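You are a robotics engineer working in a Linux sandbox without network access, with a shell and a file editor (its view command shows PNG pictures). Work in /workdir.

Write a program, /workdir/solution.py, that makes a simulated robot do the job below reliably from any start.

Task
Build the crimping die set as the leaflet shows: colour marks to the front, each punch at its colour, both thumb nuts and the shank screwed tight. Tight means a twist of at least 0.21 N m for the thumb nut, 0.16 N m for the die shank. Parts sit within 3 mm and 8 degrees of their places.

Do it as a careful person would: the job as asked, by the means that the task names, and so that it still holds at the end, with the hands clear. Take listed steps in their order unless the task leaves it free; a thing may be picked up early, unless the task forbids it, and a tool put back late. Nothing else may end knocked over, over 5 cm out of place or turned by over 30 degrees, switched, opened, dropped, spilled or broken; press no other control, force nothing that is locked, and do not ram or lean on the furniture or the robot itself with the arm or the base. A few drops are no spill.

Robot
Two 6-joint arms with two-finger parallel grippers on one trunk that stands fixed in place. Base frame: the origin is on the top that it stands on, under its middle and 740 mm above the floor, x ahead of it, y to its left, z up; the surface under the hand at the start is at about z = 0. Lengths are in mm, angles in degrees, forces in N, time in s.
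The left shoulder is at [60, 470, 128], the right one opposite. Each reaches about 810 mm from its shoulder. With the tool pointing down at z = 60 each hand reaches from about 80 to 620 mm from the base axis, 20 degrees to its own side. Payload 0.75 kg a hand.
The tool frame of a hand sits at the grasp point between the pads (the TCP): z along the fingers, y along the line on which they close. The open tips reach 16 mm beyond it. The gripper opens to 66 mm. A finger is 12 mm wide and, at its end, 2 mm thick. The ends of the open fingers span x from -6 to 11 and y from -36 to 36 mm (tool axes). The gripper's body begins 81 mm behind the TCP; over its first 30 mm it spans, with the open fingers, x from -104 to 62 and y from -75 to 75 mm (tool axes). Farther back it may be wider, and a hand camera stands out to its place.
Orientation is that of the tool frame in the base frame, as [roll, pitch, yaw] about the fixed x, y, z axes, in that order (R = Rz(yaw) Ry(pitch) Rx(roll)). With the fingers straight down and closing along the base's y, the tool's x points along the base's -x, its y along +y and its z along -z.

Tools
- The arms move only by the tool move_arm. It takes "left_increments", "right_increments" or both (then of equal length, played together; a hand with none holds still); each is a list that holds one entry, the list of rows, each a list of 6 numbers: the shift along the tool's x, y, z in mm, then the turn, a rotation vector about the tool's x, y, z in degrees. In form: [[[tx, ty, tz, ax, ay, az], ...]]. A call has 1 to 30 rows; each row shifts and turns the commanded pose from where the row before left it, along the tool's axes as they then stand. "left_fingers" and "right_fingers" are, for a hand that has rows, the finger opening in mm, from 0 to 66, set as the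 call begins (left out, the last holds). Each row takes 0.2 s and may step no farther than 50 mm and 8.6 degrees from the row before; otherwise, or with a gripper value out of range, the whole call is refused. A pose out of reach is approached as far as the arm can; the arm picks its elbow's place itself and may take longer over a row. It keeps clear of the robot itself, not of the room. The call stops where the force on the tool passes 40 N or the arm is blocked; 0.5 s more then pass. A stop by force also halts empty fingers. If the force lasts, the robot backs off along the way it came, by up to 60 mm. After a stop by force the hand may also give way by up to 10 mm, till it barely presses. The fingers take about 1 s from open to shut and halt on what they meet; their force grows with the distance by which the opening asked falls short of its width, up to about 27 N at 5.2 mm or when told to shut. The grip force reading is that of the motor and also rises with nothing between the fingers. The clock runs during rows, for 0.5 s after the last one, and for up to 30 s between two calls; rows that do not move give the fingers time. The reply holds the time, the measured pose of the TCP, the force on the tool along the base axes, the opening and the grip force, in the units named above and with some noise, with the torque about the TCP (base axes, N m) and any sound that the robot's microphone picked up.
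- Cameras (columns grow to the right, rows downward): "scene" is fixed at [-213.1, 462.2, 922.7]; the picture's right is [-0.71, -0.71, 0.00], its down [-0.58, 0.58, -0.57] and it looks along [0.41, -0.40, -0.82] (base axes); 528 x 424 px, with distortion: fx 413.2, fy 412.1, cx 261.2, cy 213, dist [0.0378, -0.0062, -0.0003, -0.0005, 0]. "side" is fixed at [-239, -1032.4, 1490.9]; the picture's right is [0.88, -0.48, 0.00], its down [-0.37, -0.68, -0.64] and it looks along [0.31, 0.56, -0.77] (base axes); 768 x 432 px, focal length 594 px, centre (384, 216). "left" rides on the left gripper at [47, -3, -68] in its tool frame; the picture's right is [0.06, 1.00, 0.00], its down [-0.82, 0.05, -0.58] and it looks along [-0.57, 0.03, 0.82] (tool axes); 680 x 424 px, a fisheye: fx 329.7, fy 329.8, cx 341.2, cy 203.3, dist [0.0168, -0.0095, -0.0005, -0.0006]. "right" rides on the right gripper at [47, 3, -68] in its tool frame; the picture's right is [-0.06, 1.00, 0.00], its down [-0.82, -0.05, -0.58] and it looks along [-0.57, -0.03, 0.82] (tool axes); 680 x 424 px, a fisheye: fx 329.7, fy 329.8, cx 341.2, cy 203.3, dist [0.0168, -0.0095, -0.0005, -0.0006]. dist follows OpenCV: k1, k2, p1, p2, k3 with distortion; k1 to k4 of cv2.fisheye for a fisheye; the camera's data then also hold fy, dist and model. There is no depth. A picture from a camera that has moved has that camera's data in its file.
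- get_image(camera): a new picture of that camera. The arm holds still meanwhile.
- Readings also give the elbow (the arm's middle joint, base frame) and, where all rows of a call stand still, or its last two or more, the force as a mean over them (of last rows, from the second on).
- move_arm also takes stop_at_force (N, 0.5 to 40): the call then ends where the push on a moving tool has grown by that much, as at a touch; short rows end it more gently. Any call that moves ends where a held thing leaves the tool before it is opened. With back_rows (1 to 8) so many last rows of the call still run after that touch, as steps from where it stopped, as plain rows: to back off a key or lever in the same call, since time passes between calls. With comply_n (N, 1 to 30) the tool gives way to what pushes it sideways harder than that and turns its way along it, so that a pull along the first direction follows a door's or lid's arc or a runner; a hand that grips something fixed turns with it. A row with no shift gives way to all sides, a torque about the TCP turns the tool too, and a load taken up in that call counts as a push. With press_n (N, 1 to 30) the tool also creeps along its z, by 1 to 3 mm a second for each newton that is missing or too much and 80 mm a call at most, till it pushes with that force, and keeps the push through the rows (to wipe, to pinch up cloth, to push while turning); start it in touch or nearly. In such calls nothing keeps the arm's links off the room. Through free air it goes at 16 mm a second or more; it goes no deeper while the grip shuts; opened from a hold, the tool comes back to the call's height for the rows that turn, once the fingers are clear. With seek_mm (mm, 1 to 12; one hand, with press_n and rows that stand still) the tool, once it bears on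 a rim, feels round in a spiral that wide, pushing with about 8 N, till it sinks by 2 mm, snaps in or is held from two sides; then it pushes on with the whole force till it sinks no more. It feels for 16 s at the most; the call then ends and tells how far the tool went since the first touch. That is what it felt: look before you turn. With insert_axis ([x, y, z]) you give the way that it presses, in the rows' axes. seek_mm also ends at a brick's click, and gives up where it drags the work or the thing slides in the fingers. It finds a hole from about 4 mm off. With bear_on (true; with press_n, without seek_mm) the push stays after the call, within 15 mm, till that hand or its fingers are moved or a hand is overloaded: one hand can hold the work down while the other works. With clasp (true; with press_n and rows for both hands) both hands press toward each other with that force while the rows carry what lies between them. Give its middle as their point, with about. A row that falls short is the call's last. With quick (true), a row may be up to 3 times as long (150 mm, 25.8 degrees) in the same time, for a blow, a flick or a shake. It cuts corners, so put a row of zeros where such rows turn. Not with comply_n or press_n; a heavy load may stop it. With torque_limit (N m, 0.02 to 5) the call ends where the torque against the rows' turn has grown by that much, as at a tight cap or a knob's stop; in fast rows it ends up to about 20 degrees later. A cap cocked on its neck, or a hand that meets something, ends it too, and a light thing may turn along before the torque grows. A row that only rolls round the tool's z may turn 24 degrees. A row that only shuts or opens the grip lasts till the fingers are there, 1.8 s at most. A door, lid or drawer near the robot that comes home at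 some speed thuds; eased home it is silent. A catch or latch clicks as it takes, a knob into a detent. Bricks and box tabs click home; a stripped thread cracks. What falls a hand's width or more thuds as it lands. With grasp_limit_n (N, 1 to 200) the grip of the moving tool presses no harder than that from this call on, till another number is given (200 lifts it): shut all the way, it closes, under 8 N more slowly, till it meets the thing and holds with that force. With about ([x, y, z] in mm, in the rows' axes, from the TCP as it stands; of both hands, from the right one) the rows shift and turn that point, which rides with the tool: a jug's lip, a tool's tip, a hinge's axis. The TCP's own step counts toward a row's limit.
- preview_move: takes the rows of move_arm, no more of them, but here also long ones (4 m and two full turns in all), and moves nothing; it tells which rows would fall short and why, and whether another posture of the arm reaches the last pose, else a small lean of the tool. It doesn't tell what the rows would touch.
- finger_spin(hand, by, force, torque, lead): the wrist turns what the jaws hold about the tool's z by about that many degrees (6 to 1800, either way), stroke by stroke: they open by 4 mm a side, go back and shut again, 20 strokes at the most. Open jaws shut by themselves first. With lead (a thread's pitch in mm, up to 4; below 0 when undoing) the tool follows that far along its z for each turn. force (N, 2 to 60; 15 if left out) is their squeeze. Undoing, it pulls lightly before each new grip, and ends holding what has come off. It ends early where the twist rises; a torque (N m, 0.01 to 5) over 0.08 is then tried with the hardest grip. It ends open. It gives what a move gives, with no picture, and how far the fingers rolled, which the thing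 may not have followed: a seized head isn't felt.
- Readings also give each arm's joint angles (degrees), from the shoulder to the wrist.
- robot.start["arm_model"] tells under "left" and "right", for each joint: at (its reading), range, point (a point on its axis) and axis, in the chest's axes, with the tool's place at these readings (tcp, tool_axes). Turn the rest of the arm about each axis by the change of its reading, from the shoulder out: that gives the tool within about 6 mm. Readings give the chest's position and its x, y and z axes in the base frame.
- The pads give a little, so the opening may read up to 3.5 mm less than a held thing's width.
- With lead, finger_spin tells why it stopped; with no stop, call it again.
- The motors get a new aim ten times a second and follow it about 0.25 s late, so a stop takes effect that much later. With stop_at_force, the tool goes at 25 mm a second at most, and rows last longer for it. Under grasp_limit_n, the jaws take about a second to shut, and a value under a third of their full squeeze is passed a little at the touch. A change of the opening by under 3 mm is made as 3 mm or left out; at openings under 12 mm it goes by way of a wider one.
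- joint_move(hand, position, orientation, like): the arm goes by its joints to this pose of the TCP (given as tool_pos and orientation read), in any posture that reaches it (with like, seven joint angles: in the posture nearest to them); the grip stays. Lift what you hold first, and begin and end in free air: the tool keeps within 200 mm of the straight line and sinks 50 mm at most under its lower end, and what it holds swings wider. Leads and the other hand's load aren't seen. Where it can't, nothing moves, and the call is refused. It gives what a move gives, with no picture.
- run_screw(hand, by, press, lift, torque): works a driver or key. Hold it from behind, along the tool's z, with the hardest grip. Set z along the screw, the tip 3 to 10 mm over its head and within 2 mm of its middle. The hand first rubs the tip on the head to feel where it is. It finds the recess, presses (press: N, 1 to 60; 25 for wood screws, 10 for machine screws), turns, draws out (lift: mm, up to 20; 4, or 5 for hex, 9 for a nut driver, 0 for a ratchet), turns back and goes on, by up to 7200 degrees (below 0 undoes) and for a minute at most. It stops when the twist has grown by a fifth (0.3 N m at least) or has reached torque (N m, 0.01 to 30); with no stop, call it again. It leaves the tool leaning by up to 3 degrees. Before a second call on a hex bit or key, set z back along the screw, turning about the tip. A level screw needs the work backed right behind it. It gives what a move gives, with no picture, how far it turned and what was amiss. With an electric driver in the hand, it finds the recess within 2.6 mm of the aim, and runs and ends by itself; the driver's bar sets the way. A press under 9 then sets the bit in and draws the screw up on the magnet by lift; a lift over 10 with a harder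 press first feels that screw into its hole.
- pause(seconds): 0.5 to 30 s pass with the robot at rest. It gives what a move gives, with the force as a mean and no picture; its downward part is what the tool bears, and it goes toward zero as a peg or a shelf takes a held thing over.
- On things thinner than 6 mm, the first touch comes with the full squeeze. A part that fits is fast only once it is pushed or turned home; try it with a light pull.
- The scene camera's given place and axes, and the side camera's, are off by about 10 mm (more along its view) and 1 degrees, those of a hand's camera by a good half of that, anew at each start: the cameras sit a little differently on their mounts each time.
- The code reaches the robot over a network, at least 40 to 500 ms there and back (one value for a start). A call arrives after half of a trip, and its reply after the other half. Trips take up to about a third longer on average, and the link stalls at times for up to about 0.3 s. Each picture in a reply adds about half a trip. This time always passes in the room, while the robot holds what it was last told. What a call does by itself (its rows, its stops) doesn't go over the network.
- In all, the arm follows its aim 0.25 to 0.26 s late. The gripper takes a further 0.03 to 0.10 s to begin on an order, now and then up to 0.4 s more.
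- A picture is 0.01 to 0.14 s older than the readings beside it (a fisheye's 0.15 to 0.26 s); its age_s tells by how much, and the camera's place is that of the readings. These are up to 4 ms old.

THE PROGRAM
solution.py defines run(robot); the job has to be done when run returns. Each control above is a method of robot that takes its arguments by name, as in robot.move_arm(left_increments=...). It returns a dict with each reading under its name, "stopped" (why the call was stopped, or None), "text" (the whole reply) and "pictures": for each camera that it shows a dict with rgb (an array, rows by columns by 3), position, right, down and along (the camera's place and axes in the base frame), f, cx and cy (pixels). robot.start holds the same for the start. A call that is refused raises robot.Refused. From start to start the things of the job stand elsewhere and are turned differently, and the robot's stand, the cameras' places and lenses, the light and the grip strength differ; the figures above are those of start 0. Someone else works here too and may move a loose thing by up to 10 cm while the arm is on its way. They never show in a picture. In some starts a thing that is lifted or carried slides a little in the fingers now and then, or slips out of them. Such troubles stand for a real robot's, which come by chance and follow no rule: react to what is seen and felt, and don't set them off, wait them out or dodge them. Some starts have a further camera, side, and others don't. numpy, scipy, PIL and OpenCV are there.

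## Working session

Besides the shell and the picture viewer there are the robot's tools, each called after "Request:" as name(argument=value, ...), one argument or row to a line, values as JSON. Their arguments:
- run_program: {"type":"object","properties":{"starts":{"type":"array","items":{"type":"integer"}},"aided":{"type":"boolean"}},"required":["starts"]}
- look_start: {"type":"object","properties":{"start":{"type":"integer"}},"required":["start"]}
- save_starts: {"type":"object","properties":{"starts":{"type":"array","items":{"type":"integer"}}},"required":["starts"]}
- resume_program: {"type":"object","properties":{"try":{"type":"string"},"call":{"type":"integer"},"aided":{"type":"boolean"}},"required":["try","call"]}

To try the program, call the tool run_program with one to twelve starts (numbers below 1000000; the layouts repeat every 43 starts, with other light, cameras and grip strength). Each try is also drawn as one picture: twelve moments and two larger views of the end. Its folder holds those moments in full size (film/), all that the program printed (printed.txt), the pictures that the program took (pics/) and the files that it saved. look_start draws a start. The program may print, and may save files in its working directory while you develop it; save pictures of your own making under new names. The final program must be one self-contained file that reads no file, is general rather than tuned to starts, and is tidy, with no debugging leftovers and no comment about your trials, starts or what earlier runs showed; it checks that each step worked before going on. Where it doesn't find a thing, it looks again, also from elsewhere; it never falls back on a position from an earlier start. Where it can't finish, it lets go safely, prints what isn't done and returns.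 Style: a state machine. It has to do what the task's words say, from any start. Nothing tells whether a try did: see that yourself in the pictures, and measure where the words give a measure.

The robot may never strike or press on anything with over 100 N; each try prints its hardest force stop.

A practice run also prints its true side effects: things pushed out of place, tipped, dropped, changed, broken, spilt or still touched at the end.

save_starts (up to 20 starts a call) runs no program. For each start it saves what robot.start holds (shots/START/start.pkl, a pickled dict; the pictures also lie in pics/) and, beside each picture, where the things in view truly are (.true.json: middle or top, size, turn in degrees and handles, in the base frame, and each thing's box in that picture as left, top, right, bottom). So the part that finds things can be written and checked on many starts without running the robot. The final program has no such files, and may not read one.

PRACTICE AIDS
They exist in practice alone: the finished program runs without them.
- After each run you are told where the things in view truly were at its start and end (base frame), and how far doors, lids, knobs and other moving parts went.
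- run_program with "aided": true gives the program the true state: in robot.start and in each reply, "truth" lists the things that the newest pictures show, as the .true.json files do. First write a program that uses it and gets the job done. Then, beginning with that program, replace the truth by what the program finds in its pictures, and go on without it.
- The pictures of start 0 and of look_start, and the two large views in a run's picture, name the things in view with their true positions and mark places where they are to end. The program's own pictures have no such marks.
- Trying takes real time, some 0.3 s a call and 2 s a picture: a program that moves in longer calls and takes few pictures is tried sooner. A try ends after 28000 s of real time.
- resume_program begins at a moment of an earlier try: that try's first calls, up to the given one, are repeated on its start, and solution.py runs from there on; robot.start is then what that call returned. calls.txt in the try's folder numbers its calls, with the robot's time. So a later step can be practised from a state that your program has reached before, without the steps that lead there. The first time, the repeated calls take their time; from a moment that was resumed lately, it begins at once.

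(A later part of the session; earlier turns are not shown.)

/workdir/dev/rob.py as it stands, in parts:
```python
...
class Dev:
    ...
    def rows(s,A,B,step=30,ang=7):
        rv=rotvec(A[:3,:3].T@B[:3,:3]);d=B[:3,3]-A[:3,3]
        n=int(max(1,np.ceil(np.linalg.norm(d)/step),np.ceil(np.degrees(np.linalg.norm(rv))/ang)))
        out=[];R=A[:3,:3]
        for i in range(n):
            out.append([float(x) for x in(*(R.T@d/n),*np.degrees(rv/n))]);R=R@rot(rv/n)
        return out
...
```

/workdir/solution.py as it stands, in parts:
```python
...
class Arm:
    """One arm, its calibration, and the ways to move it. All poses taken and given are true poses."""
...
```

Request:
run_program(
  starts=[32,33,34,35,36],
)

```text
start 32: the program ran to its end; ended at 2009 s after 1277 calls; force stops 0; side effects: none; picture: runs/066_start32/film.png
truly, at the start (base frame, mm): die shoe middle [170.0, -4.0, 63.0], turned -80.0 degrees; anvil middle [348.0, 366.0, 12.0], turned -35.0 degrees; strip guide middle [605.0, 359.0, 10.0], turned 85.0 degrees; stop post middle [208.0, 187.0, 20.0], turned 120.0 degrees; die spring middle [287.0, 114.0, 25.0], turned 22.0 degrees; guide bush middle [259.0, 233.0, 14.0], turned -72.0 degrees; strip guide middle [349.0, 122.0, 10.0], turned -11.0 degrees; stop post middle [307.0, 433.0, 20.0], turned 127.0 degrees; die spring middle [538.0, 294.0, 25.0], turned 174.0 degrees; guide bush middle [277.0, 332.0, 14.0], turned 165.0 degrees; punch plate middle [470.0, 117.0, 6.0], turned -105.0 degrees; wire punch middle [201.0, -281.0, 26.0], turned -118.0 degrees; sleeve punch middle [241.0, -207.0, 26.0], turned -118.0 degrees; trim punch middle [221.0, -244.0, 26.0], turned -118.0 degrees; top plate middle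 [455.0, -159.0, 11.0], turned 65.0 degrees; thumb nut middle [358.0, -174.0, 8.0], turned -79.0 degrees
truly, at the end (base frame, mm): die shoe middle [170.0, -4.0, 63.0], turned -80.0 degrees; anvil middle [170.0, -4.0, 34.0], turned -80.0 degrees; strip guide middle [133.0, -10.0, 32.0], turned 100.0 degrees; stop post middle [162.0, 43.0, 42.0], turned -108.0 degrees; die spring middle [183.0, -79.0, 47.0], turned 8.0 degrees; guide bush middle [183.0, -79.0, 86.0], turned -116.0 degrees; strip guide middle [207.0, 2.0, 32.0], turned -80.0 degrees; stop post middle [178.0, -51.0, 42.0], turned 54.0 degrees; die spring middle [156.0, 70.0, 47.0], turned 98.0 degrees; guide bush middle [157.0, 71.0, 86.0], turned 111.0 degrees; punch plate middle [170.0, -4.0, 83.0], turned -80.0 degrees; wire punch middle [167.0, 19.0, 77.0], turned -93.0 degrees; sleeve punch middle [171.0, -4.0, 77.0], turned -65.0 degrees; trim punch middle [175.0, -27.0, 77.0], turned -63.0 degrees; top plate middle [170.0, -4.0, 110.0], turned 100.0 degrees; thumb nut middle [183.0, -79.0, 117.0], turned -61.0 degrees
approach: the spring is not where it was
run_down: the fingers do not get around the thumb nut
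The die set is built.

start 33: the program ran to its end; ended at 1873 s after 659 calls; force stops 0; side effects: die guide is still touched; picture: runs/066_start33/film.png
truly, at the start (base frame, mm): die shoe middle [338.0, 16.0, 63.0], turned -86.0 degrees; anvil middle [589.0, 297.0, 12.0], turned -3.0 degrees; strip guide middle [354.0, 308.0, 10.0], turned -25.0 degrees; stop post middle [302.0, 367.0, 20.0], turned 17.0 degrees; die spring middle [174.0, 217.0, 25.0], turned -65.0 degrees; guide bush middle [199.0, 410.0, 14.0], turned 165.0 degrees; strip guide middle [230.0, 24.0, 10.0], turned 37.0 degrees; stop post middle [404.0, 233.0, 20.0], turned 94.0 degrees; die spring middle [356.0, 217.0, 25.0], turned 45.0 degrees; guide bush middle [257.0, 231.0, 14.0], turned -40.0 degrees; punch plate middle [481.0, 125.0, 6.0], turned -92.0 degrees; wire punch middle [213.0, -170.0, 26.0], turned -92.0 degrees; sleeve punch middle [215.0, -87.0, 26.0], turned -92.0 degrees; trim punch middle [214.0, -129.0, 26.0], turned -92.0 degrees; top plate middle [449.0, -108.0, 11.0], turned -89.0 degrees; thumb nut middle [388.0, -228.0, 8.0], turned 146.0 degrees
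truly, at the end (base frame, mm): die shoe middle [338.0, 16.0, 63.0], turned -86.0 degrees; anvil middle [338.0, 15.0, 34.0], turned -86.0 degrees; strip guide middle [301.0, 12.0, 32.0], turned -86.0 degrees; stop post middle [302.0, 367.0, 20.0], turned 17.0 degrees; die spring middle [174.0, 217.0, 25.0], turned -65.0 degrees; guide bush middle [199.0, 410.0, 14.0], turned 165.0 degrees; strip guide middle [313.0, 506.0, 204.0], turned -180.0 degrees; stop post middle [404.0, 233.0, 20.0], turned 94.0 degrees; die spring middle [356.0, 217.0, 25.0], turned 45.0 degrees; guide bush middle [257.0, 231.0, 14.0], turned -40.0 degrees; punch plate middle [481.0, 125.0, 6.0], turned -92.0 degrees; wire punch middle [213.0, -170.0, 26.0], turned -92.0 degrees; sleeve punch middle [215.0, -87.0, 26.0], turned -92.0 degrees; trim punch middle [214.0, -129.0, 26.0], turned -92.0 degrees; top plate middle [449.0, -108.0, 11.0], turned -89.0 degrees; thumb nut middle [388.0, -228.0, 8.0], turned 146.0 degrees
lift: the left arm was stopped
approach: the strip guide is not where it was
search: the strip guide was not found
search: the strip guide was not found
search: the strip guide was not found
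search: the strip guide was not found
search: the strip guide was not found
search: the strip guide was not found
Not done: strip guide, stop post, stop post, spring, spring, guide bush, guide bush, punch plate, red punch, yellow punch, green punch, top plate, thumb nut, thumb nut, shank

start 34: the program ran to its end; ended at 2115 s after 1245 calls; force stops 0; side effects: none; picture: runs/066_start34/film.png
truly, at the start (base frame, mm): die shoe middle [204.0, -71.0, 63.0], turned 126.0 degrees; anvil middle [321.0, 313.0, 12.0], turned 68.0 degrees; strip guide middle [386.0, -111.0, 10.0], turned 173.0 degrees; stop post middle [169.0, 178.0, 20.0], turned 1.0 degrees; die spring middle [487.0, 280.0, 25.0], turned -149.0 degrees; guide bush middle [182.0, 372.0, 14.0], turned 158.0 degrees; strip guide middle [130.0, 114.0, 10.0], turned 3.0 degrees; stop post middle [345.0, -7.0, 20.0], turned 58.0 degrees; die spring middle [344.0, 403.0, 25.0], turned -166.0 degrees; guide bush middle [248.0, 349.0, 14.0], turned 169.0 degrees; punch plate middle [466.0, 100.0, 6.0], turned -84.0 degrees; wire punch middle [230.0, -355.0, 26.0], turned -85.0 degrees; sleeve punch middle [224.0, -271.0, 26.0], turned -85.0 degrees; trim punch middle [227.0, -313.0, 26.0], turned -85.0 degrees; top plate middle [451.0, -262.0, 11.0], turned -85.0 degrees; thumb nut middle [336.0, -269.0, 8.0], turned -78.0 degrees
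truly, at the end (base frame, mm): die shoe middle [204.0, -71.0, 63.0], turned 126.0 degrees; anvil middle [204.0, -71.0, 34.0], turned 126.0 degrees; strip guide middle [174.0, -93.0, 32.0], turned -54.0 degrees; stop post middle [232.0, -110.0, 42.0], turned -11.0 degrees; die spring middle [160.0, -8.0, 47.0], turned 173.0 degrees; guide bush middle [249.0, -133.0, 86.0], turned -17.0 degrees; strip guide middle [235.0, -49.0, 32.0], turned -54.0 degrees; stop post middle [176.0, -32.0, 42.0], turned 126.0 degrees; die spring middle [249.0, -132.0, 47.0], turned 97.0 degrees; guide bush middle [160.0, -10.0, 86.0], turned 126.0 degrees; punch plate middle [204.0, -71.0, 83.0], turned 126.0 degrees; wire punch middle [218.0, -91.0, 77.0], turned -66.0 degrees; sleeve punch middle [204.0, -71.0, 77.0], turned -5.0 degrees; trim punch middle [190.0, -52.0, 77.0], turned -5.0 degrees; top plate middle [204.0, -71.0, 110.0], turned -54.0 degrees; thumb nut middle [160.0, -9.0, 117.0], turned -20.0 degrees
approach: the anvil is not where it was
The die set is built.

start 35: the program ran to its end; ended at 1835 s after 1276 calls; force stops 0; side effects: none; picture: runs/066_start35/film.png
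truly, at the start (base frame, mm): die shoe middle [266.0, -108.0, 63.0], turned -90.0 degrees; anvil middle [214.0, 90.0, 12.0], turned 79.0 degrees; strip guide middle [140.0, 209.0, 10.0], turned -84.0 degrees; stop post middle [414.0, 303.0, 20.0], turned 22.0 degrees; die spring middle [356.0, -31.0, 25.0], turned -130.0 degrees; guide bush middle [358.0, 274.0, 14.0], turned -11.0 degrees; strip guide middle [348.0, 108.0, 10.0], turned 131.0 degrees; stop post middle [470.0, 249.0, 20.0], turned 5.0 degrees; die spring middle [106.0, 329.0, 25.0], turned -81.0 degrees; guide bush middle [520.0, 358.0, 14.0], turned 92.0 degrees; punch plate middle [439.0, 86.0, 6.0], turned -96.0 degrees; wire punch middle [215.0, -436.0, 26.0], turned -74.0 degrees; sleeve punch middle [192.0, -355.0, 26.0], turned -74.0 degrees; trim punch middle [204.0, -396.0, 26.0], turned -74.0 degrees; top plate middle [92.0, -216.0, 11.0], turned 59.0 degrees; thumb nut middle [309.0, -327.0, 8.0], turned -81.0 degrees
truly, at the end (base frame, mm): die shoe middle [267.0, -108.0, 63.0], turned -90.0 degrees; anvil middle [267.0, -108.0, 34.0], turned -89.0 degrees; strip guide middle [305.0, -108.0, 32.0], turned -88.0 degrees; stop post middle [267.0, -156.0, 42.0], turned -92.0 degrees; die spring middle [266.0, -31.0, 47.0], turned -89.0 degrees; guide bush middle [266.0, -32.0, 86.0], turned 42.0 degrees; strip guide middle [229.0, -109.0, 32.0], turned 90.0 degrees; stop post middle [267.0, -60.0, 42.0], turned 137.0 degrees; die spring middle [268.0, -184.0, 47.0], turned -74.0 degrees; guide bush middle [267.0, -184.0, 86.0], turned 51.0 degrees; punch plate middle [267.0, -108.0, 83.0], turned -90.0 degrees; wire punch middle [267.0, -84.0, 77.0], turned -27.0 degrees; sleeve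 punch middle [268.0, -109.0, 77.0], turned -43.0 degrees; trim punch middle [268.0, -132.0, 77.0], turned -11.0 degrees; top plate middle [266.0, -109.0, 110.0], turned 90.0 degrees; thumb nut middle [267.0, -184.0, 117.0], turned -60.0 degrees
The die set is built.

start 36: the program ran to its end; ended at 2137 s after 1300 calls; force stops 0; side effects: none; picture: runs/066_start36/film.png
truly, at the start (base frame, mm): die shoe middle [276.0, -100.0, 63.0], turned 95.0 degrees; anvil middle [273.0, 291.0, 12.0], turned -10.0 degrees; strip guide middle [321.0, 55.0, 10.0], turned -138.0 degrees; stop post middle [349.0, 227.0, 20.0], turned 166.0 degrees; die spring middle [165.0, 125.0, 25.0], turned 158.0 degrees; guide bush middle [119.0, -54.0, 14.0], turned 140.0 degrees; strip guide middle [300.0, 184.0, 10.0], turned 64.0 degrees; stop post middle [234.0, 47.0, 20.0], turned -170.0 degrees; die spring middle [163.0, 336.0, 25.0], turned 176.0 degrees; guide bush middle [404.0, 247.0, 14.0], turned 30.0 degrees; punch plate middle [427.0, -35.0, 6.0], turned -81.0 degrees; wire punch middle [122.0, -326.0, 26.0], turned -120.0 degrees; sleeve punch middle [164.0, -253.0, 26.0], turned -120.0 degrees; trim punch middle [143.0, -289.0, 26.0], turned -120.0 degrees; top plate middle [451.0, -298.0, 11.0], turned 91.0 degrees; thumb nut middle [299.0, -338.0, 8.0], turned -122.0 degrees
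truly, at the end (base frame, mm): die shoe middle [277.0, -100.0, 63.0], turned 95.0 degrees; anvil middle [277.0, -99.0, 34.0], turned -85.0 degrees; strip guide middle [315.0, -96.0, 32.0], turned -85.0 degrees; stop post middle [281.0, -148.0, 42.0], turned 88.0 degrees; die spring middle [270.0, -25.0, 47.0], turned 139.0 degrees; guide bush middle [283.0, -175.0, 86.0], turned -175.0 degrees; strip guide middle [239.0, -103.0, 32.0], turned 96.0 degrees; stop post middle [273.0, -52.0, 42.0], turned -148.0 degrees; die spring middle [283.0, -175.0, 47.0], turned -175.0 degrees; guide bush middle [270.0, -24.0, 86.0], turned 5.0 degrees; punch plate middle [278.0, -100.0, 83.0], turned 95.0 degrees; wire punch middle [280.0, -124.0, 77.0], turned -129.0 degrees; sleeve punch middle [278.0, -100.0, 77.0], turned -84.0 degrees; trim punch middle [277.0, -77.0, 77.0], turned -98.0 degrees; top plate middle [277.0, -99.0, 110.0], turned 95.0 degrees; thumb nut middle [270.0, -24.0, 117.0], turned -126.0 degrees
set_down: the left arm was stopped on its way
The die set is built.
```

View /workdir/runs/066_start33/film.png

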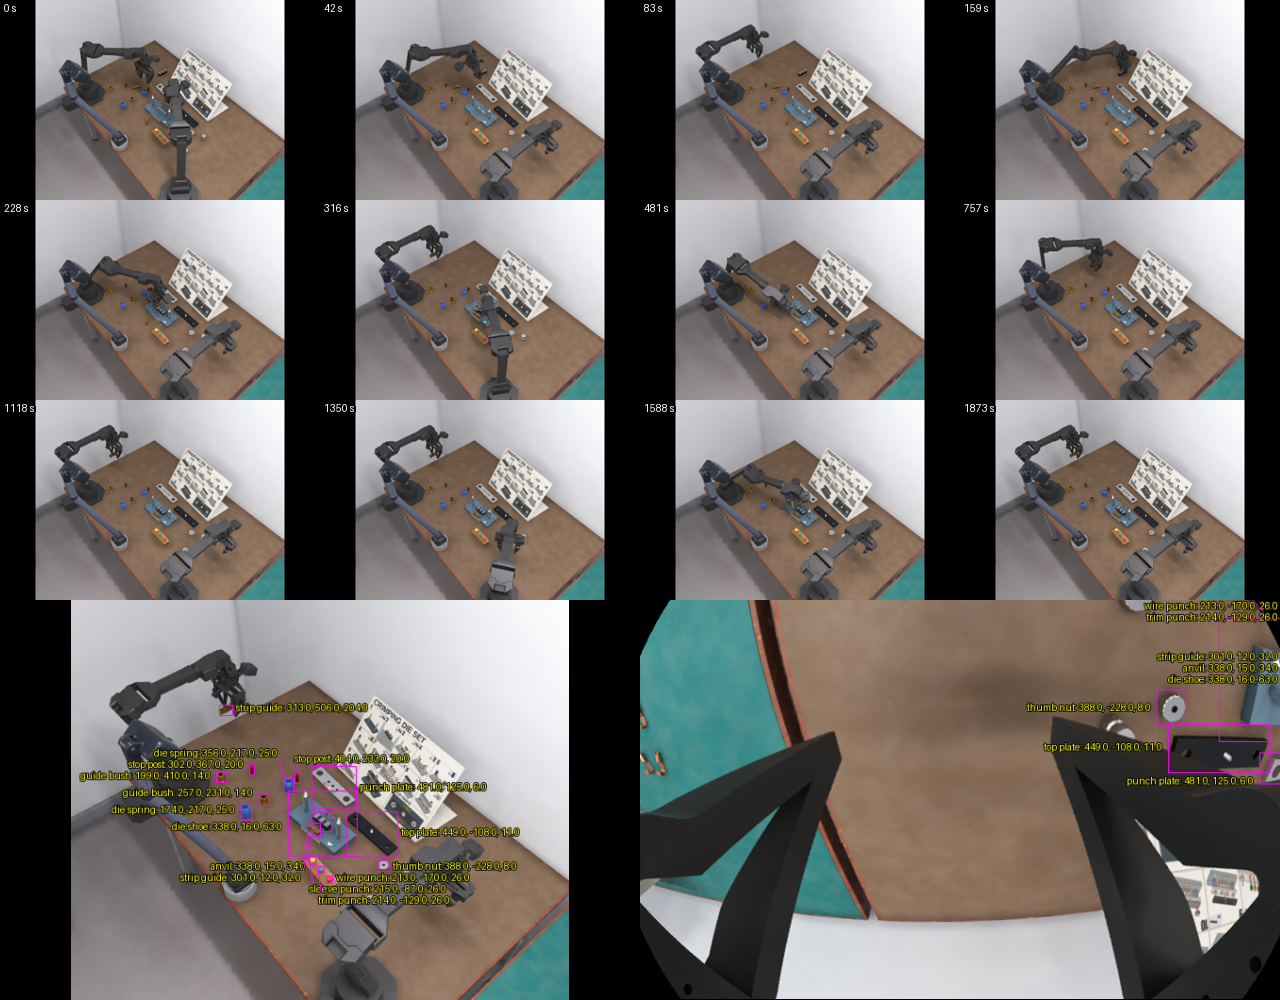

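```bash
cd /workdir && cat tmp/pv.py && grep -n "stop" runs/066_start33/calls.txt | head; sed -n 150,215p runs/066_start33/calls.txt | cut -c1-200; ls runs/066_start33/pics | grep png | sed -n 30,70p | tr '\n' ' '
```

```text
import cv2,glob,sys,numpy as np
run,t0,t1=sys.argv[1],float(sys.argv[2]),float(sys.argv[3]);sc=float(sys.argv[4]);cols=int(sys.argv[5])
T={int(l.split()[0]):float(l.split()[1]) for l in open(f'runs/{run}/calls.txt') if l[0].isdigit()}
fs=sorted((int(f.split('/')[-1].split('_')[0]),f) for f in glob.glob(f'runs/{run}/pics/*.png'));ims=[]
for n,f in fs:
    if t0<T.get(n,0)<t1:
        im=cv2.resize(cv2.imread(f)[::-1,::-1],None,fx=sc,fy=sc);cv2.putText(im,f'{n} {T[n]} {f[-9:-4]}',(3,14),0,.45,(0,255,255),1);ims.append(im)
ims=ims[:25]
while len(ims)%cols: ims.append(ims[0]*0)
cv2.imwrite('tmp/a.png',np.vstack([np.hstack(ims[i:i+cols]) for i in range(0,len(ims),cols)]))
150 235.1 s move_arm
151 236.0 s move_arm
152 236.8 s move_arm
153 237.5 s move_arm
154 238.3 s move_arm
155 239.1 s move_arm
156 240.1 s move_arm
157 240.8 s move_arm
158 241.6 s move_arm
159 241.7 s get_image
160 242.5 s move_arm
161 244.1 s move_arm
162 245.1 s move_arm
163 246.1 s move_arm
164 247.4 s move_arm
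165 247.5 s get_image
166 248.5 s joint_move
167 251.7 s move_arm
168 251.7 s get_image
169 253.3 s move_arm
170 254.2 s move_arm
171 254.3 s get_image
172 255.2 s move_arm
173 256.0 s move_arm
174 256.8 s move_arm
175 257.7 s move_arm
176 258.7 s move_arm
177 259.5 s move_arm
178 260.2 s move_arm
179 261.8 s move_arm
180 262.8 s move_arm
181 264.4 s move_arm
182 265.8 s move_arm
183 266.7 s move_arm
184 267.7 s move_arm
185 268.5 s joint_move
186 270.3 s move_arm
187 270.4 s get_image
188 277.4 s move_arm
189 281.4 s move_arm
190 281.5 s get_image
191 286.0 s move_arm
192 286.1 s get_image
193 290.5 s move_arm
194 294.3 s move_arm
195 294.3 s get_image
196 298.0 s move_arm
197 298.0 s get_image
198 303.2 s move_arm
199 303.3 s get_image
200 309.5 s move_arm
201 312.7 s move_arm
202 312.7 s get_image
203 316.4 s move_arm
204 316.5 s get_image
205 319.9 s move_arm
206 320.0 s get_image
207 324.1 s move_arm
208 329.1 s move_arm
209 329.1 s get_image
210 332.0 s move_arm
211 332.1 s get_image
212 334.4 s move_arm
213 334.4 s get_image
214 368.4 s move_arm
215 370.8 s move_arm
070_right.png 072_right.png 075_right.png 077_right.png 080_right.png 082_right.png 085_right.png 090_left.png 093_left.png 104_left.png 107_left.png 112_left.png 139_left.png 146_left.png 149_left.png 152_left.png 164_left.png 167_left.png 170_left.png 184_left.png 190_left.png 193_left.png 197_left.png 214_left.png 218_right.png 220_right.png 223_left.png 226_left.png 228_left.png 231_right.png 234_right.png 236_right.png 239_left.png 241_left.png 244_left.png 248_right.png 250_right.png 252_right.png 254_right.png 257_right.png 259_right.png 
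```

```bash
cd /workdir && python - <<'E'
import cv2,numpy as np
fs=['167_left','170_left','184_left','190_left','193_left','214_left']
ims=[]
for f in fs:
    im=cv2.imread(f'runs/066_start33/pics/{f}.png'); cv2.putText(im,f,(5,20),0,.6,(0,255,255),2); ims.append(im)
cv2.imwrite('tmp/a.png',np.vstack([np.hstack(ims[i:i+2]) for i in (0,2,4)]))
E
ls runs/066_start33/pics/*.png | wc -l; ls runs/066_start33/film; grep -v "#D$" src/4_parts.py | sed -n 50,129p; grep -n -A14 "^def guide_shape" src/2_shapes.py
```

```text
266
00_0s.png
01_42s.png
02_83s.png
03_159s.png
04_228s.png
05_316s.png
06_481s.png
07_757s.png
08_1118s.png
09_1350s.png
10_1588s.png
11_1873s.png
    @property
    def table_rests(self):
        """The ways in which it can be set down: a punch, that is raised in its rack, topples off its tip."""
        return self.rests[bool(self.raised):]


ANVIL = Kind("anvil", anvil_shape(), "black and steel", 24, 20, 12, 180, weight=1.5)
GUIDE = Kind("strip guide", guide_shape(), "brass", 19, 14, 5, 180)
POST = Kind("stop post", Shape().drum(7.3, 0, 40).circle(3.3, 39).circle(3.3, 1), "orange", 40, 14, 22, reversible=True)
SPRING = Kind("spring", Shape().drum(15.4, 1.7, 48.2).circle(7.8, 48.2).circle(7.8, 1.7).box(8, 8, 0, 50), "blue", 50, 30, 28, reversible=True)
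BUSH = Kind("guide bush", Shape().drum(16.6, 0, 5.2).rod(11.6, 5.2, 27).circle(11.6, 27).circle(8.2, 27).circle(8.2, 0),
            "brass", 27, 23, 10, slant=10.5)
PUNCH_PLATE = Kind("punch plate", punch_plate_shape(), "steel", 12, 46, 1.5, 360, Shape().box(98, 23, 9, 12), weight=4.2)
PUNCH_SHAPE = Shape().drum(8.5, 34, 44).rod(4.7, 5, 34).rod(2, 0, 5, top=4.7)
PUNCHES = [Kind(colour + " punch", PUNCH_SHAPE, colour, 44, 17, 35.5, patch=Shape().rod(8.5, 34, 44), slant=-7.8, raised=4)
           for colour in ("red", "yellow", "green")]
TOP_PLATE = Kind("top plate", plate_shape(10, 8.5).rod(3.95, 10, 21).circle(3, 22), "black", 22, 46, 1.5, 180, weight=3.6)
PLATES = PUNCH_PLATE, TOP_PLATE
NUT = Kind("thumb nut", nut_shape(), "steel", 16, 30, 5, patch=Shape().rod(15.6, 13, 16))
SHANK = Kind("shank", shank_shape(), "steel", 40, 26, 14)
RACK_PITCH = 42.0
RACK = Kind("rack", Shape().block(61, 22, 0, 30, spacing=6), "wood", 30, 44, 0, 180)


@dataclass(eq=False)
class Part:
    """A part, and where it is known to be: lying at a place, or with rest None in a hand or on the shoe."""
    kind: Kind
    rest: Rest = None
    place: np.ndarray = None
    step: "Step" = None     # the step that put it on the shoe; its place is then in the shoe's frame
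    score: float = 0.0
    cramped: bool = False   # whether it takes a narrow opening or an odd grasp to get at it
    searches: int = 0       # how often it was looked for in vain

    @property
    def pose(self):
        return self.place if self.rest is None else self.place @ self.rest.part

    @property
    def shape(self):
        return self.kind.shape.moved(self.pose)


@dataclass(frozen=True, eq=False)
class Step:
    """A step of the leaflet: a part and its seat in the shoe's frame."""
    kind: Kind
    seat: np.ndarray
    entry: float            # height over the seat at which the part starts to engage
    snug: float             # height at which the fit gets close
    torque: float = 0.0     # that it has to be screwed to, in N m
    host: Kind = None       # the part that takes it, if not the shoe
    drop: float = 0.0       # height from which it may be let slide home

    def holds(self, placed):
        """Whether a part with this pose in the shoe's frame is in this seat, or on its thread."""
        off = inverse(self.seat) @ placed
        facing = not self.kind.period or (heading(off) + 8) % self.kind.period < 16
        return facing and off[2, 2] > 0.99 and norm(off[:2, 3]) < 3.5 and -4 < off[2, 3] < 3.5 + THREAD_LENGTH * bool(self.torque)


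def over_pillars(kind, z, snug, torque=0.0):
    return [Step(kind, shift(x, 0, z), PILLAR_TOP - z, snug - z, torque) for x in (-PILLAR_X, PILLAR_X)]


STEPS = [
    Step(ANVIL, shift(0, 0, SHOE_TOP), 6, 6),
    *(Step(GUIDE, shift(0, y, SHOE_TOP), 12, 12) for y in (-38, 38)),
    *(Step(POST, shift(x, 0, SHOE_TOP), 12, 12) for x in (-48, 48)),
    *over_pillars(SPRING, SHOE_TOP, PILLAR_SHOULDER),
    *over_pillars(BUSH, 72, PILLAR_SHOULDER),
    Step(PUNCH_PLATE, shift(0, 0, 77), PILLAR_TOP - 77, 22),
    *(Step(kind, shift(x, 0, 55), 34, 30, host=PUNCH_PLATE, drop=3) for kind, x in zip(PUNCHES, (-PUNCH_PITCH, 0, PUNCH_PITCH))),
    Step(TOP_PLATE, shift(0, 0, 99), PILLAR_TOP - 99, PILLAR_SHOULDER - 99),
    *over_pillars(NUT, 109, PILLAR_TOP, torque=0.21),
    Step(SHANK, shift(0, 0, 109), 12, 12, torque=0.16, host=TOP_PLATE),
]


217:def guide_shape():
218-    shape = Shape().block(26, 7, 0, 15, spacing=3)
219-    for side in (1, -1):
220-        shape.circle(3.25, 15, 16 * side).circle(3.25, 0, 16 * side).box(2, 7, 15, 19, 8.5 * side)
221-    for x, y in product((-8.5, 8.5), (-7, 7)):      # the ribs' outlines
222-        shape.line((x - 2, y, 19), (x + 2, y, 19), 2).line((x - 2, y, 15), (x - 2, y, 19.5), 2).line((x + 2, y, 15), (x + 2, y, 19.5), 2)
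223-    return shape
224-
225-
226-def plate_shape(thickness, bore):
227-    shape = Shape().block(98, 23, 0, thickness, spacing=6)
228-    for x, z in product((-PILLAR_X, PILLAR_X), (0, thickness)):
229-        shape.circle(bore, z, x)
230-    return shape
231-
```

View /workdir/tmp/a.png

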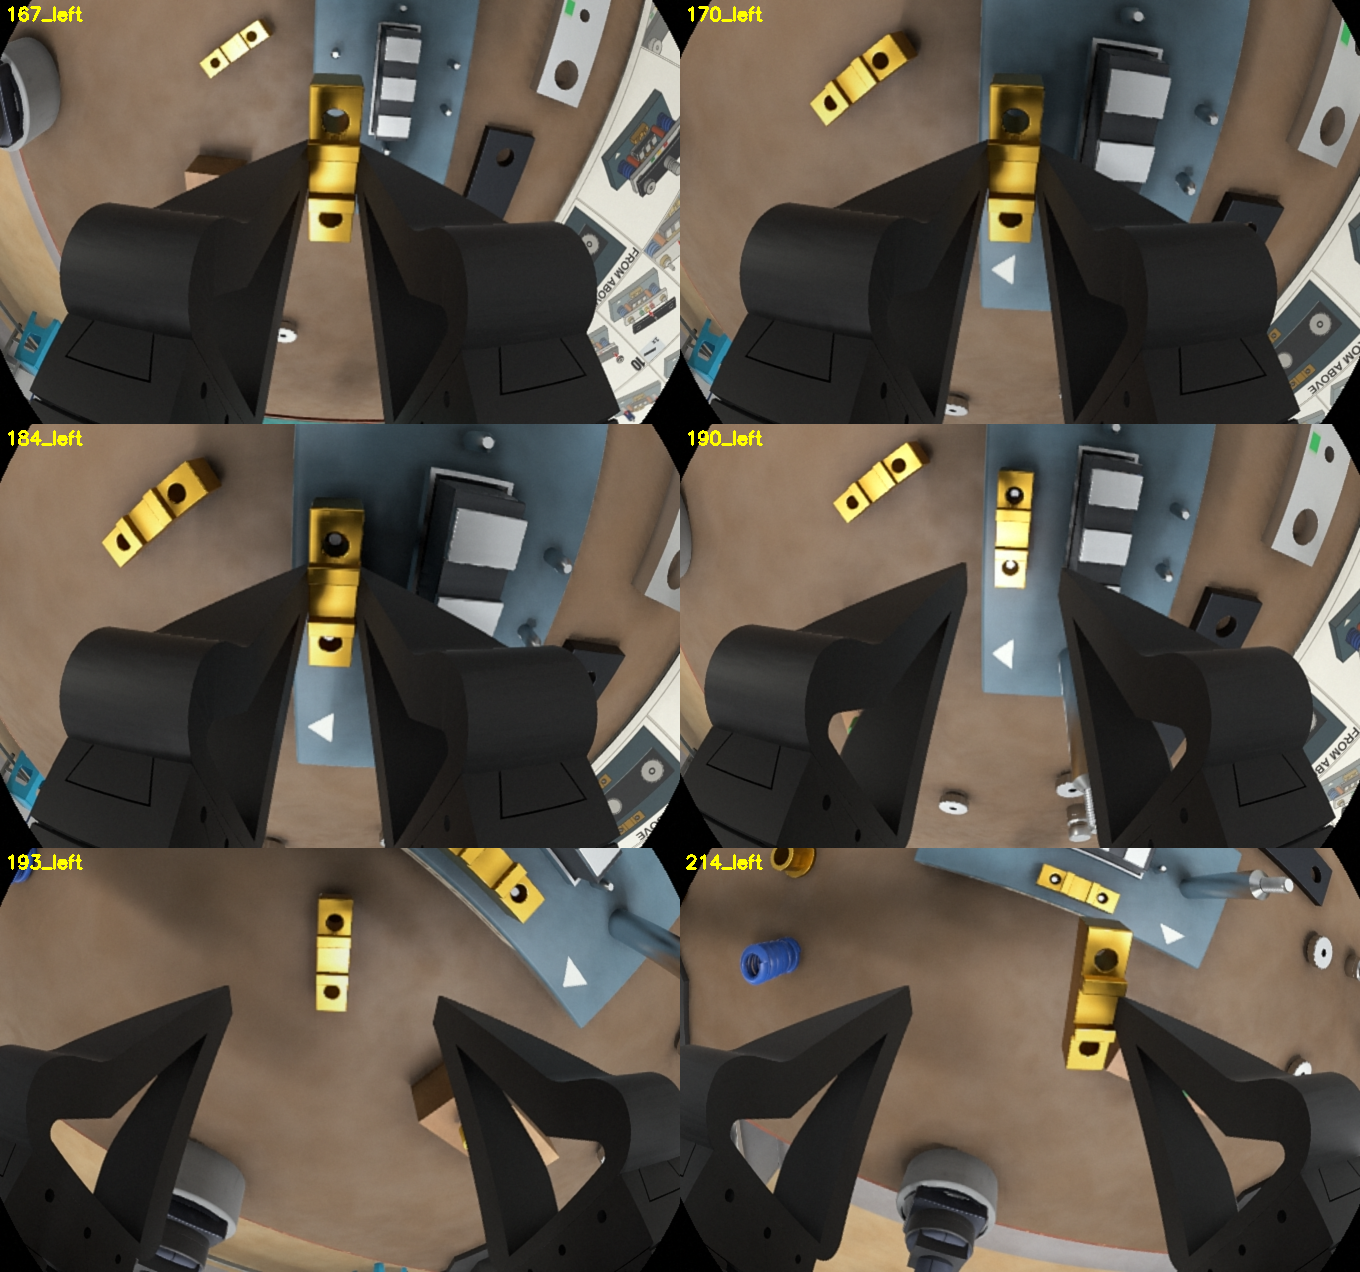

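```bash
cd /workdir && ls runs/066_start33/pics/*left.png | sed 's/.*\///;s/_left.png//' | tr '\n' ' ' | cut -c1-700; python - <<'E'
import cv2,numpy as np,glob
fs=sorted(glob.glob('runs/066_start33/pics/*left.png'),key=lambda f:int(f.split('/')[-1].split('_')[0]))
fs=[f for f in fs if int(f.split('/')[-1].split('_')[0])>=197]
pick=fs[:7]+fs[-1:]
ims=[]
for f in pick:
    im=cv2.resize(cv2.imread(f)[30:260,290:500],None,fx=1.6,fy=1.6,interpolation=cv2.INTER_CUBIC); im=(255*(im/255.)**0.65).astype(np.uint8); cv2.putText(im,f[-13:],(5,20),0,.6,(0,255,255),2); ims.append(im)
cv2.imwrite('tmp/a.png',np.vstack([np.hstack(ims[i:i+4]) for i in (0,4)]))
E
cat tmp/probe.py | head -30
```

```text
000 026 028 031 033 036 038 040 043 046 048 051 053 056 058 061 063 090 093 104 107 112 139 146 149 152 164 167 170 184 190 193 197 214 223 226 228 239 241 244 266 269 271 273 276 278 281 283 286 288 291 293 295 298 302 304 306 309 311 313 315 317 320 322 324 326 351 354 356 358 361 363 366 368 370 372 374 377 382 384 386 388 390 392 394 396 421 423 425 427 430 432 434 436 439 441 455 457 459 461 463 465 467 469 496 498 500 502 504 506 508 510 513 516 520 522 524 526 528 530 532 534 559 561 563 565 567 569 571 573 578 580 582 584 586 588 590 592 617 619 621 623 625 627 630 632 635 637 650 652 654 656 658 660 663 665 667 669 695 697 699 701 703 705 707 709 712 714 

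def probe(self):
    self.align()
    arm, step, base, r = self.arm, self.step, self.shoe, np.random.default_rng(1)
    for k in range(10):
        a = r.uniform(0, 6.3); off = np.r_[np.cos(a), np.sin(a)] * (1.2, 1.8, 2.4)[k % 3]
        self.shoe = base @ shift(*off)
        arm.close_in(shift(z=step.snug + 2.5) @ self.seat_tool(), self.feet(), tolerance=0.9)
        note("OFF", off)
        try:
            self.insert()
        except Trouble as t:
            note("FAIL", t)
        self.shoe = base
        arm.rise(28 - arm.miss(self.seat_tool(), self.feet())[1], step=5)
        self.cell.sight_load(arm.look())
    return None
```

View /workdir/tmp/a.png

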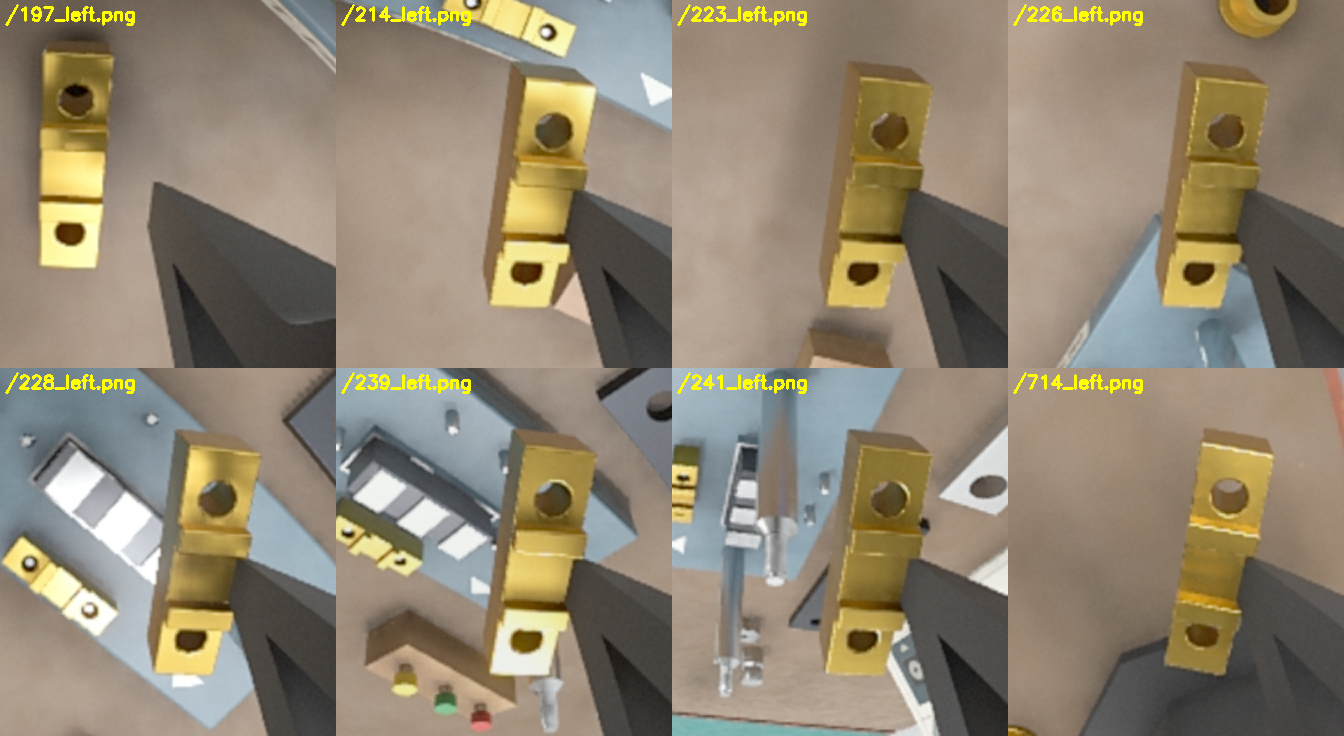

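```bash
cd /workdir && cat > tmp/probe_raw.py <<'E'
def run(robot):
    def say(tag, r): print(tag, "gap", r["left_finger_gap"], "grip", r["left_grasp_force"], "pos", r["left_tool_pos"], "F", r["left_wrist_force"], "|", r.get("stopped"), "|", [l for l in r.get("text","").split("\n") if "ound" in l or "eard" in l][:2])
    say("start", robot.start); print(robot.start["text"][:400])
    arm = Arm(robot, "left")
    def pic(n):
        r = robot.get_image(camera="left"); cv2.imwrite(f"p{n}.png", r["pictures"]["left"]["rgb"][..., ::-1])
        print("  truth", [(t.get("name"), t.get("middle")) for t in (r.get("truth") or []) if "guide" in str(t.get("name")) and "bush" not in str(t.get("name"))])
    def move(rows, f):
        r = robot.move_arm(left_increments=[rows], left_fingers=f); say(f"move {rows[0]}x{len(rows)} f={f}", r)
    Z = [0] * 6
    pic(0)
    move([Z] * 4, 0); pic(1)
    move([[0, 0, -8, 0, 0, 0]] * 6, 0); pic(2)
    move([Z] * 6, 66); pic(3)
    move([Z] * 6, 0); pic(4)
    move([Z] * 6, 30); pic(5)
    for k in range(7): move([[0, 0, 8 if k < 6 else 5, 0, 0, 0]], 30)
    pic(6)
    for k in range(3): move([[0, 0, 3, 0, 0, 0]], 30)
    pic(7)
    move([Z] * 6, 66); pic(8)
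    move([[0, 0, -8, 0, 0, 0]] * 6, 66); pic(9)
E
cp solution.py tmp/final_066.py && cat tmp/final_066.py tmp/probe_raw.py > solution.py
```

```text
(no output)
```

Request:
resume_program(
  try="066_start33",
  call=180,
  aided=true,
)

```text
start 33: the program ran to its end; ended at 286 s after 27 calls; force stops 0; side effects: die guide is still touched; picture: runs/067_start33/film.png
truly, at the start (base frame, mm): die shoe middle [338.0, 16.0, 63.0], turned -86.0 degrees; anvil middle [589.0, 297.0, 12.0], turned -3.0 degrees; strip guide middle [354.0, 308.0, 10.0], turned -25.0 degrees; stop post middle [302.0, 367.0, 20.0], turned 17.0 degrees; die spring middle [174.0, 217.0, 25.0], turned -65.0 degrees; guide bush middle [199.0, 410.0, 14.0], turned 165.0 degrees; strip guide middle [230.0, 24.0, 10.0], turned 37.0 degrees; stop post middle [404.0, 233.0, 20.0], turned 94.0 degrees; die spring middle [356.0, 217.0, 25.0], turned 45.0 degrees; guide bush middle [257.0, 231.0, 14.0], turned -40.0 degrees; punch plate middle [481.0, 125.0, 6.0], turned -92.0 degrees; wire punch middle [213.0, -170.0, 26.0], turned -92.0 degrees; sleeve punch middle [215.0, -87.0, 26.0], turned -92.0 degrees; trim punch middle [214.0, -129.0, 26.0], turned -92.0 degrees; top plate middle [449.0, -108.0, 11.0], turned -89.0 degrees; thumb nut middle [388.0, -228.0, 8.0], turned 146.0 degrees
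truly, at the end (base frame, mm): die shoe middle [338.0, 16.0, 63.0], turned -86.0 degrees; anvil middle [338.0, 15.0, 34.0], turned -86.0 degrees; strip guide middle [301.0, 12.0, 32.0], turned -86.0 degrees; stop post middle [302.0, 367.0, 20.0], turned 17.0 degrees; die spring middle [174.0, 217.0, 25.0], turned -65.0 degrees; guide bush middle [199.0, 410.0, 14.0], turned 165.0 degrees; strip guide middle [244.0, 7.0, 41.0], turned 37.0 degrees; stop post middle [404.0, 233.0, 20.0], turned 94.0 degrees; die spring middle [356.0, 217.0, 25.0], turned 45.0 degrees; guide bush middle [257.0, 231.0, 14.0], turned -40.0 degrees; punch plate middle [481.0, 125.0, 6.0], turned -92.0 degrees; wire punch middle [213.0, -170.0, 26.0], turned -92.0 degrees; sleeve punch middle [215.0, -87.0, 26.0], turned -92.0 degrees; trim punch middle [214.0, -129.0, 26.0], turned -92.0 degrees; top plate middle [449.0, -108.0, 11.0], turned -89.0 degrees; thumb nut middle [388.0, -228.0, 8.0], turned 146.0 degrees
.2, 231.4]
right_orientation: [177.7, -2.4, 179.8]
right_wrist_force: [-0.1, -
  truth [('strip guide', None), ('strip guide', None)]
move [0, 0, 0, 0, 0, 0]x4 f=0 gap 0.0 grip 21.0 pos [240.3, 27.6, 27.9] F [0.1, 0.1, -3.2] | stopped in row 3 (left hand): the held thing left the tool; the commanded pose is now the measured one | []
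  truth [('strip guide', None), ('strip guide', None)]
move [0, 0, -8, 0, 0, 0]x6 f=0 gap 0.0 grip 20.0 pos [240.0, 28.0, 65.0] F [0.9, 1.3, -3.2] | None | []
  truth [('strip guide', None), ('strip guide', None)]
move [0, 0, 0, 0, 0, 0]x6 f=66 gap 66.0 grip 0.0 pos [239.9, 27.2, 66.3] F [-0.2, -1.8, -3.4] | None | []
  truth [('strip guide', None), ('strip guide', None)]
move [0, 0, 0, 0, 0, 0]x6 f=0 gap 0.0 grip 20.1 pos [239.4, 27.2, 67.5] F [0.2, -1.5, -2.9] | None | []
  truth [('strip guide', None), ('strip guide', None)]
move [0, 0, 0, 0, 0, 0]x6 f=30 gap 30.0 grip 0.0 pos [239.3, 26.2, 68.1] F [0.9, -1.3, -2.5] | None | []
  truth [('strip guide', None), ('strip guide', None)]
move [0, 0, 8, 0, 0, 0]x1 f=30 gap 30.0 grip 0.1 pos [240.3, 24.3, 65.7] F [1.9, -4.2, -1.7] | None | []
move [0, 0, 8, 0, 0, 0]x1 f=30 gap 30.0 grip 0.0 pos [240.1, 24.5, 62.0] F [1.1, -1.5, 0.9] | None | []
move [0, 0, 8, 0, 0, 0]x1 f=30 gap 30.0 grip 0.0 pos [239.5, 25.6, 56.1] F [0.3, -1.0, 0.7] | None | []
move [0, 0, 8, 0, 0, 0]x1 f=30 gap 30.0 grip 0.1 pos [240.1, 24.4, 49.5] F [0.0, -0.7, 1.9] | None | []
move [0, 0, 8, 0, 0, 0]x1 f=30 gap 30.0 grip 0.1 pos [239.8, 25.5, 41.5] F [0.8, 0.3, -0.4] | None | []
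move [0, 0, 8, 0, 0, 0]x1 f=30 gap 30.0 grip 0.1 pos [239.9, 24.8, 32.1] F [1.1, -1.0, 1.1] | None | []
move [0, 0, 5, 0, 0, 0]x1 f=30 gap 30.0 grip 0.0 pos [239.8, 25.5, 27.8] F [0.1, -1.4, 2.5] | None | []
  truth [('strip guide', None), ('strip guide', None)]
move [0, 0, 3, 0, 0, 0]x1 f=30 gap 30.0 grip 0.2 pos [240.3, 24.4, 27.6] F [0.6, 1.0, 6.2] | None | []
move [0, 0, 3, 0, 0, 0]x1 f=30 gap 30.0 grip 0.0 pos [241.2, 23.2, 26.9] F [0.6, -0.6, 6.9] | None | []
move [0, 0, 3, 0, 0, 0]x1 f=30 gap 30.2 grip 0.0 pos [242.1, 22.1, 26.3] F [0.8, -1.0, 7.7] | None | []
  truth [('strip guide', None), ('strip guide', None)]
move [0, 0, 0, 0, 0, 0]x6 f=66 gap 66.0 grip 0.2 pos [240.4, 24.9, 19.6] F [-0.5, -0.7, 2.2] | None | []
  truth [('strip guide', None), ('strip guide', None)]
move [0, 0, -8, 0, 0, 0]x6 f=66 gap 66.0 grip 0.1 pos [238.8, 29.4, 49.4] F [0.4, -0.7, -3.5] | None | []
  truth [('strip guide', None), ('strip guide', None)]
```

```bash
cd /workdir && cp tmp/final_066.py solution.py && head -c 1500 runs/067_start33/printed.txt; python - <<'E'
import cv2,numpy as np,glob
ims=[]
for n in range(10):
    im=cv2.resize(cv2.imread(f'runs/067_start33/p{n}.png')[20:280,260:490],None,fx=1.2,fy=1.2,interpolation=cv2.INTER_CUBIC); im=(255*(im/255.)**0.65).astype(np.uint8); cv2.putText(im,str(n),(5,20),0,.6,(0,255,255),2); ims.append(im)
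cv2.imwrite('tmp/a.png',np.vstack([np.hstack(ims[i:i+5]) for i in (0,5)]))
E
sed -n '/the gripper$/,/the die set$/p' src/2_shapes.py
```

```text
start gap 14.0 grip 13.8 pos [240.3, 27.9, 27.2] F [-0.1, 0.1, -2.6] | None | []
t: 262.8
left_tool_pos: [240.3, 27.9, 27.2]
left_orientation: [-178.4, -4.2, 34.9]
left_wrist_force: [-0.1, 0.1, -2.6]
left_torque: [-0.06, -0.02, 0.05]
left_finger_gap: 14.0
left_grasp_force: 13.8
left_joint angles: [69.4, 32.7, 0.0, 81.3, -4.0, 68.7, -74.2]
left_elbow: [134.9, 271.1, 347.9]
right_tool_pos: [322.2, -463.2, 231.4]
right_orientation: [177.7, -2.4, 179.8]
right_wrist_force: [-0.1, -
  truth [('strip guide', None), ('strip guide', None)]
move [0, 0, 0, 0, 0, 0]x4 f=0 gap 0.0 grip 21.0 pos [240.3, 27.6, 27.9] F [0.1, 0.1, -3.2] | stopped in row 3 (left hand): the held thing left the tool; the commanded pose is now the measured one | []
  truth [('strip guide', None), ('strip guide', None)]
move [0, 0, -8, 0, 0, 0]x6 f=0 gap 0.0 grip 20.0 pos [240.0, 28.0, 65.0] F [0.9, 1.3, -3.2] | None | []
  truth [('strip guide', None), ('strip guide', None)]
move [0, 0, 0, 0, 0, 0]x6 f=66 gap 66.0 grip 0.0 pos [239.9, 27.2, 66.3] F [-0.2, -1.8, -3.4] | None | []
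  truth [('strip guide', None), ('strip guide', None)]
move [0, 0, 0, 0, 0, 0]x6 f=0 gap 0.0 grip 20.1 pos [239.4, 27.2, 67.5] F [0.2, -1.5, -2.9] | None | []
  truth [('strip guide', None), ('strip guide', None)]
move [0, 0, 0, 0, 0, 0]x6 f=30 gap 30.0 grip 0.0 pos [239.3, 26.2, 68.1] F [0.9, -1.3, -2.5] | None | []
  truth [('strip guide', None), ('strip guide', None)]
move [0, 0, 8, 0, 0, 0]x1 f=30 gap 30.0 grip 0.1 pos [240.3, 24.3, 6# ---------------------------------------------------------------- the gripper

OPEN = 66.0
TIP = np.array([3.5, 0.0, 16.0])     # middle of the fingers' ends, in the tool frame
FINGER_SECTIONS = (                  # z, then the spans in x and, from the gripping face outward, in y
    (16, -1.2, 8.8, 0.0, 1.0), (-38, -21, 19.2, 5.4, 26), (-47, -24, 26, 6, 28), (-64, -27, 33, 8, 30), (-81, -22, 22, 8, 30))
PAD = np.array([(x, 0, z) for x, z in product((-0.5, 1.5, 3.5, 5.5, 8), (15, 12, 9, 6, 3))])
BODY_BOXES = (                       # rail, hand camera, front bracket, motor
    ((-22, 22), (-75, 75), (-111, -81)), ((38, 62), (-12, 12), (-82, -58)),
    ((-104, -40), (-23, 23), (-125, -81)), ((-35, 35), (-40, 40), (-215, -111)))


def finger_section(section, gap, side):
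    z, x0, x1, y0, y1 = section
    return [(x, side * (gap / 2 + y), z) for x in (x0, x1) for y in (y0, y1)]


def fingers(gap):
    """Both fingers as solids, in the tool frame."""
    shape = Shape()
    for side, (a, b) in product((1, -1), ((0, 2), (1, 5))):
        shape.solid([p for section in FINGER_SECTIONS[a:b] for p in finger_section(section, gap, side)])
    return shape


def finger_edges(gap):
    """The edges that the fingers show to their own camera."""
    shape = Shape()
    for side in (1, -1):
        near, far, outer, inner = ((x, side * (gap / 2 + y), z) for x, y, z in (
            (8.74, 0.23, 16.36), (-1.14, -0.19, 15.07), (17.8, 22.8, -31.5), (-23.5, 6.15, -45.4)))
        shape.line(near, outer, 22).line(near, far, 4).line(far, inner, 22)
    return shape


def gripper_cloud(gap):
    """Points over the gripper's surface, in the tool frame."""
    points = shut_gripper_cloud()
    on_finger = (points[:, 2] > -81) & (points[:, 0] < 36)
    return points + np.outer(np.sign(points[:, 1]) * on_finger, (0, gap / 2, 0))


@cache
def shut_gripper_cloud():
    sections = np.array(FINGER_SECTIONS)[::-1]
    points = []
    for z, side in product(np.r_[16, 12, np.arange(6, -82, -7)], (1, -1)):
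        x0, x1, y0, y1 = (np.interp(z, sections[:, 0], column) for column in sections.T[1:])
        xs, ys = np.linspace(x0, x1, 3 + int((x1 - x0) // 14)), np.linspace(y0, y1, 2 + int((y1 - y0) // 10))
        points += [(x, side * (y + 0.01), z) for x, y in product(xs, ys) if x in (x0, x1) or y in (y0, y1)]
    for box, spacing in zip(BODY_BOXES, (13, 9, 10, 30)):
        grid = np.array(list(product(*(np.linspace(a, b, 2 + (b - a) // spacing) for a, b in box))))
        points += list(grid[(grid[:, :, None] == np.array(box)).any((1, 2))])
    return np.array(points)


# ---------------------------------------------------------------- the die set
```

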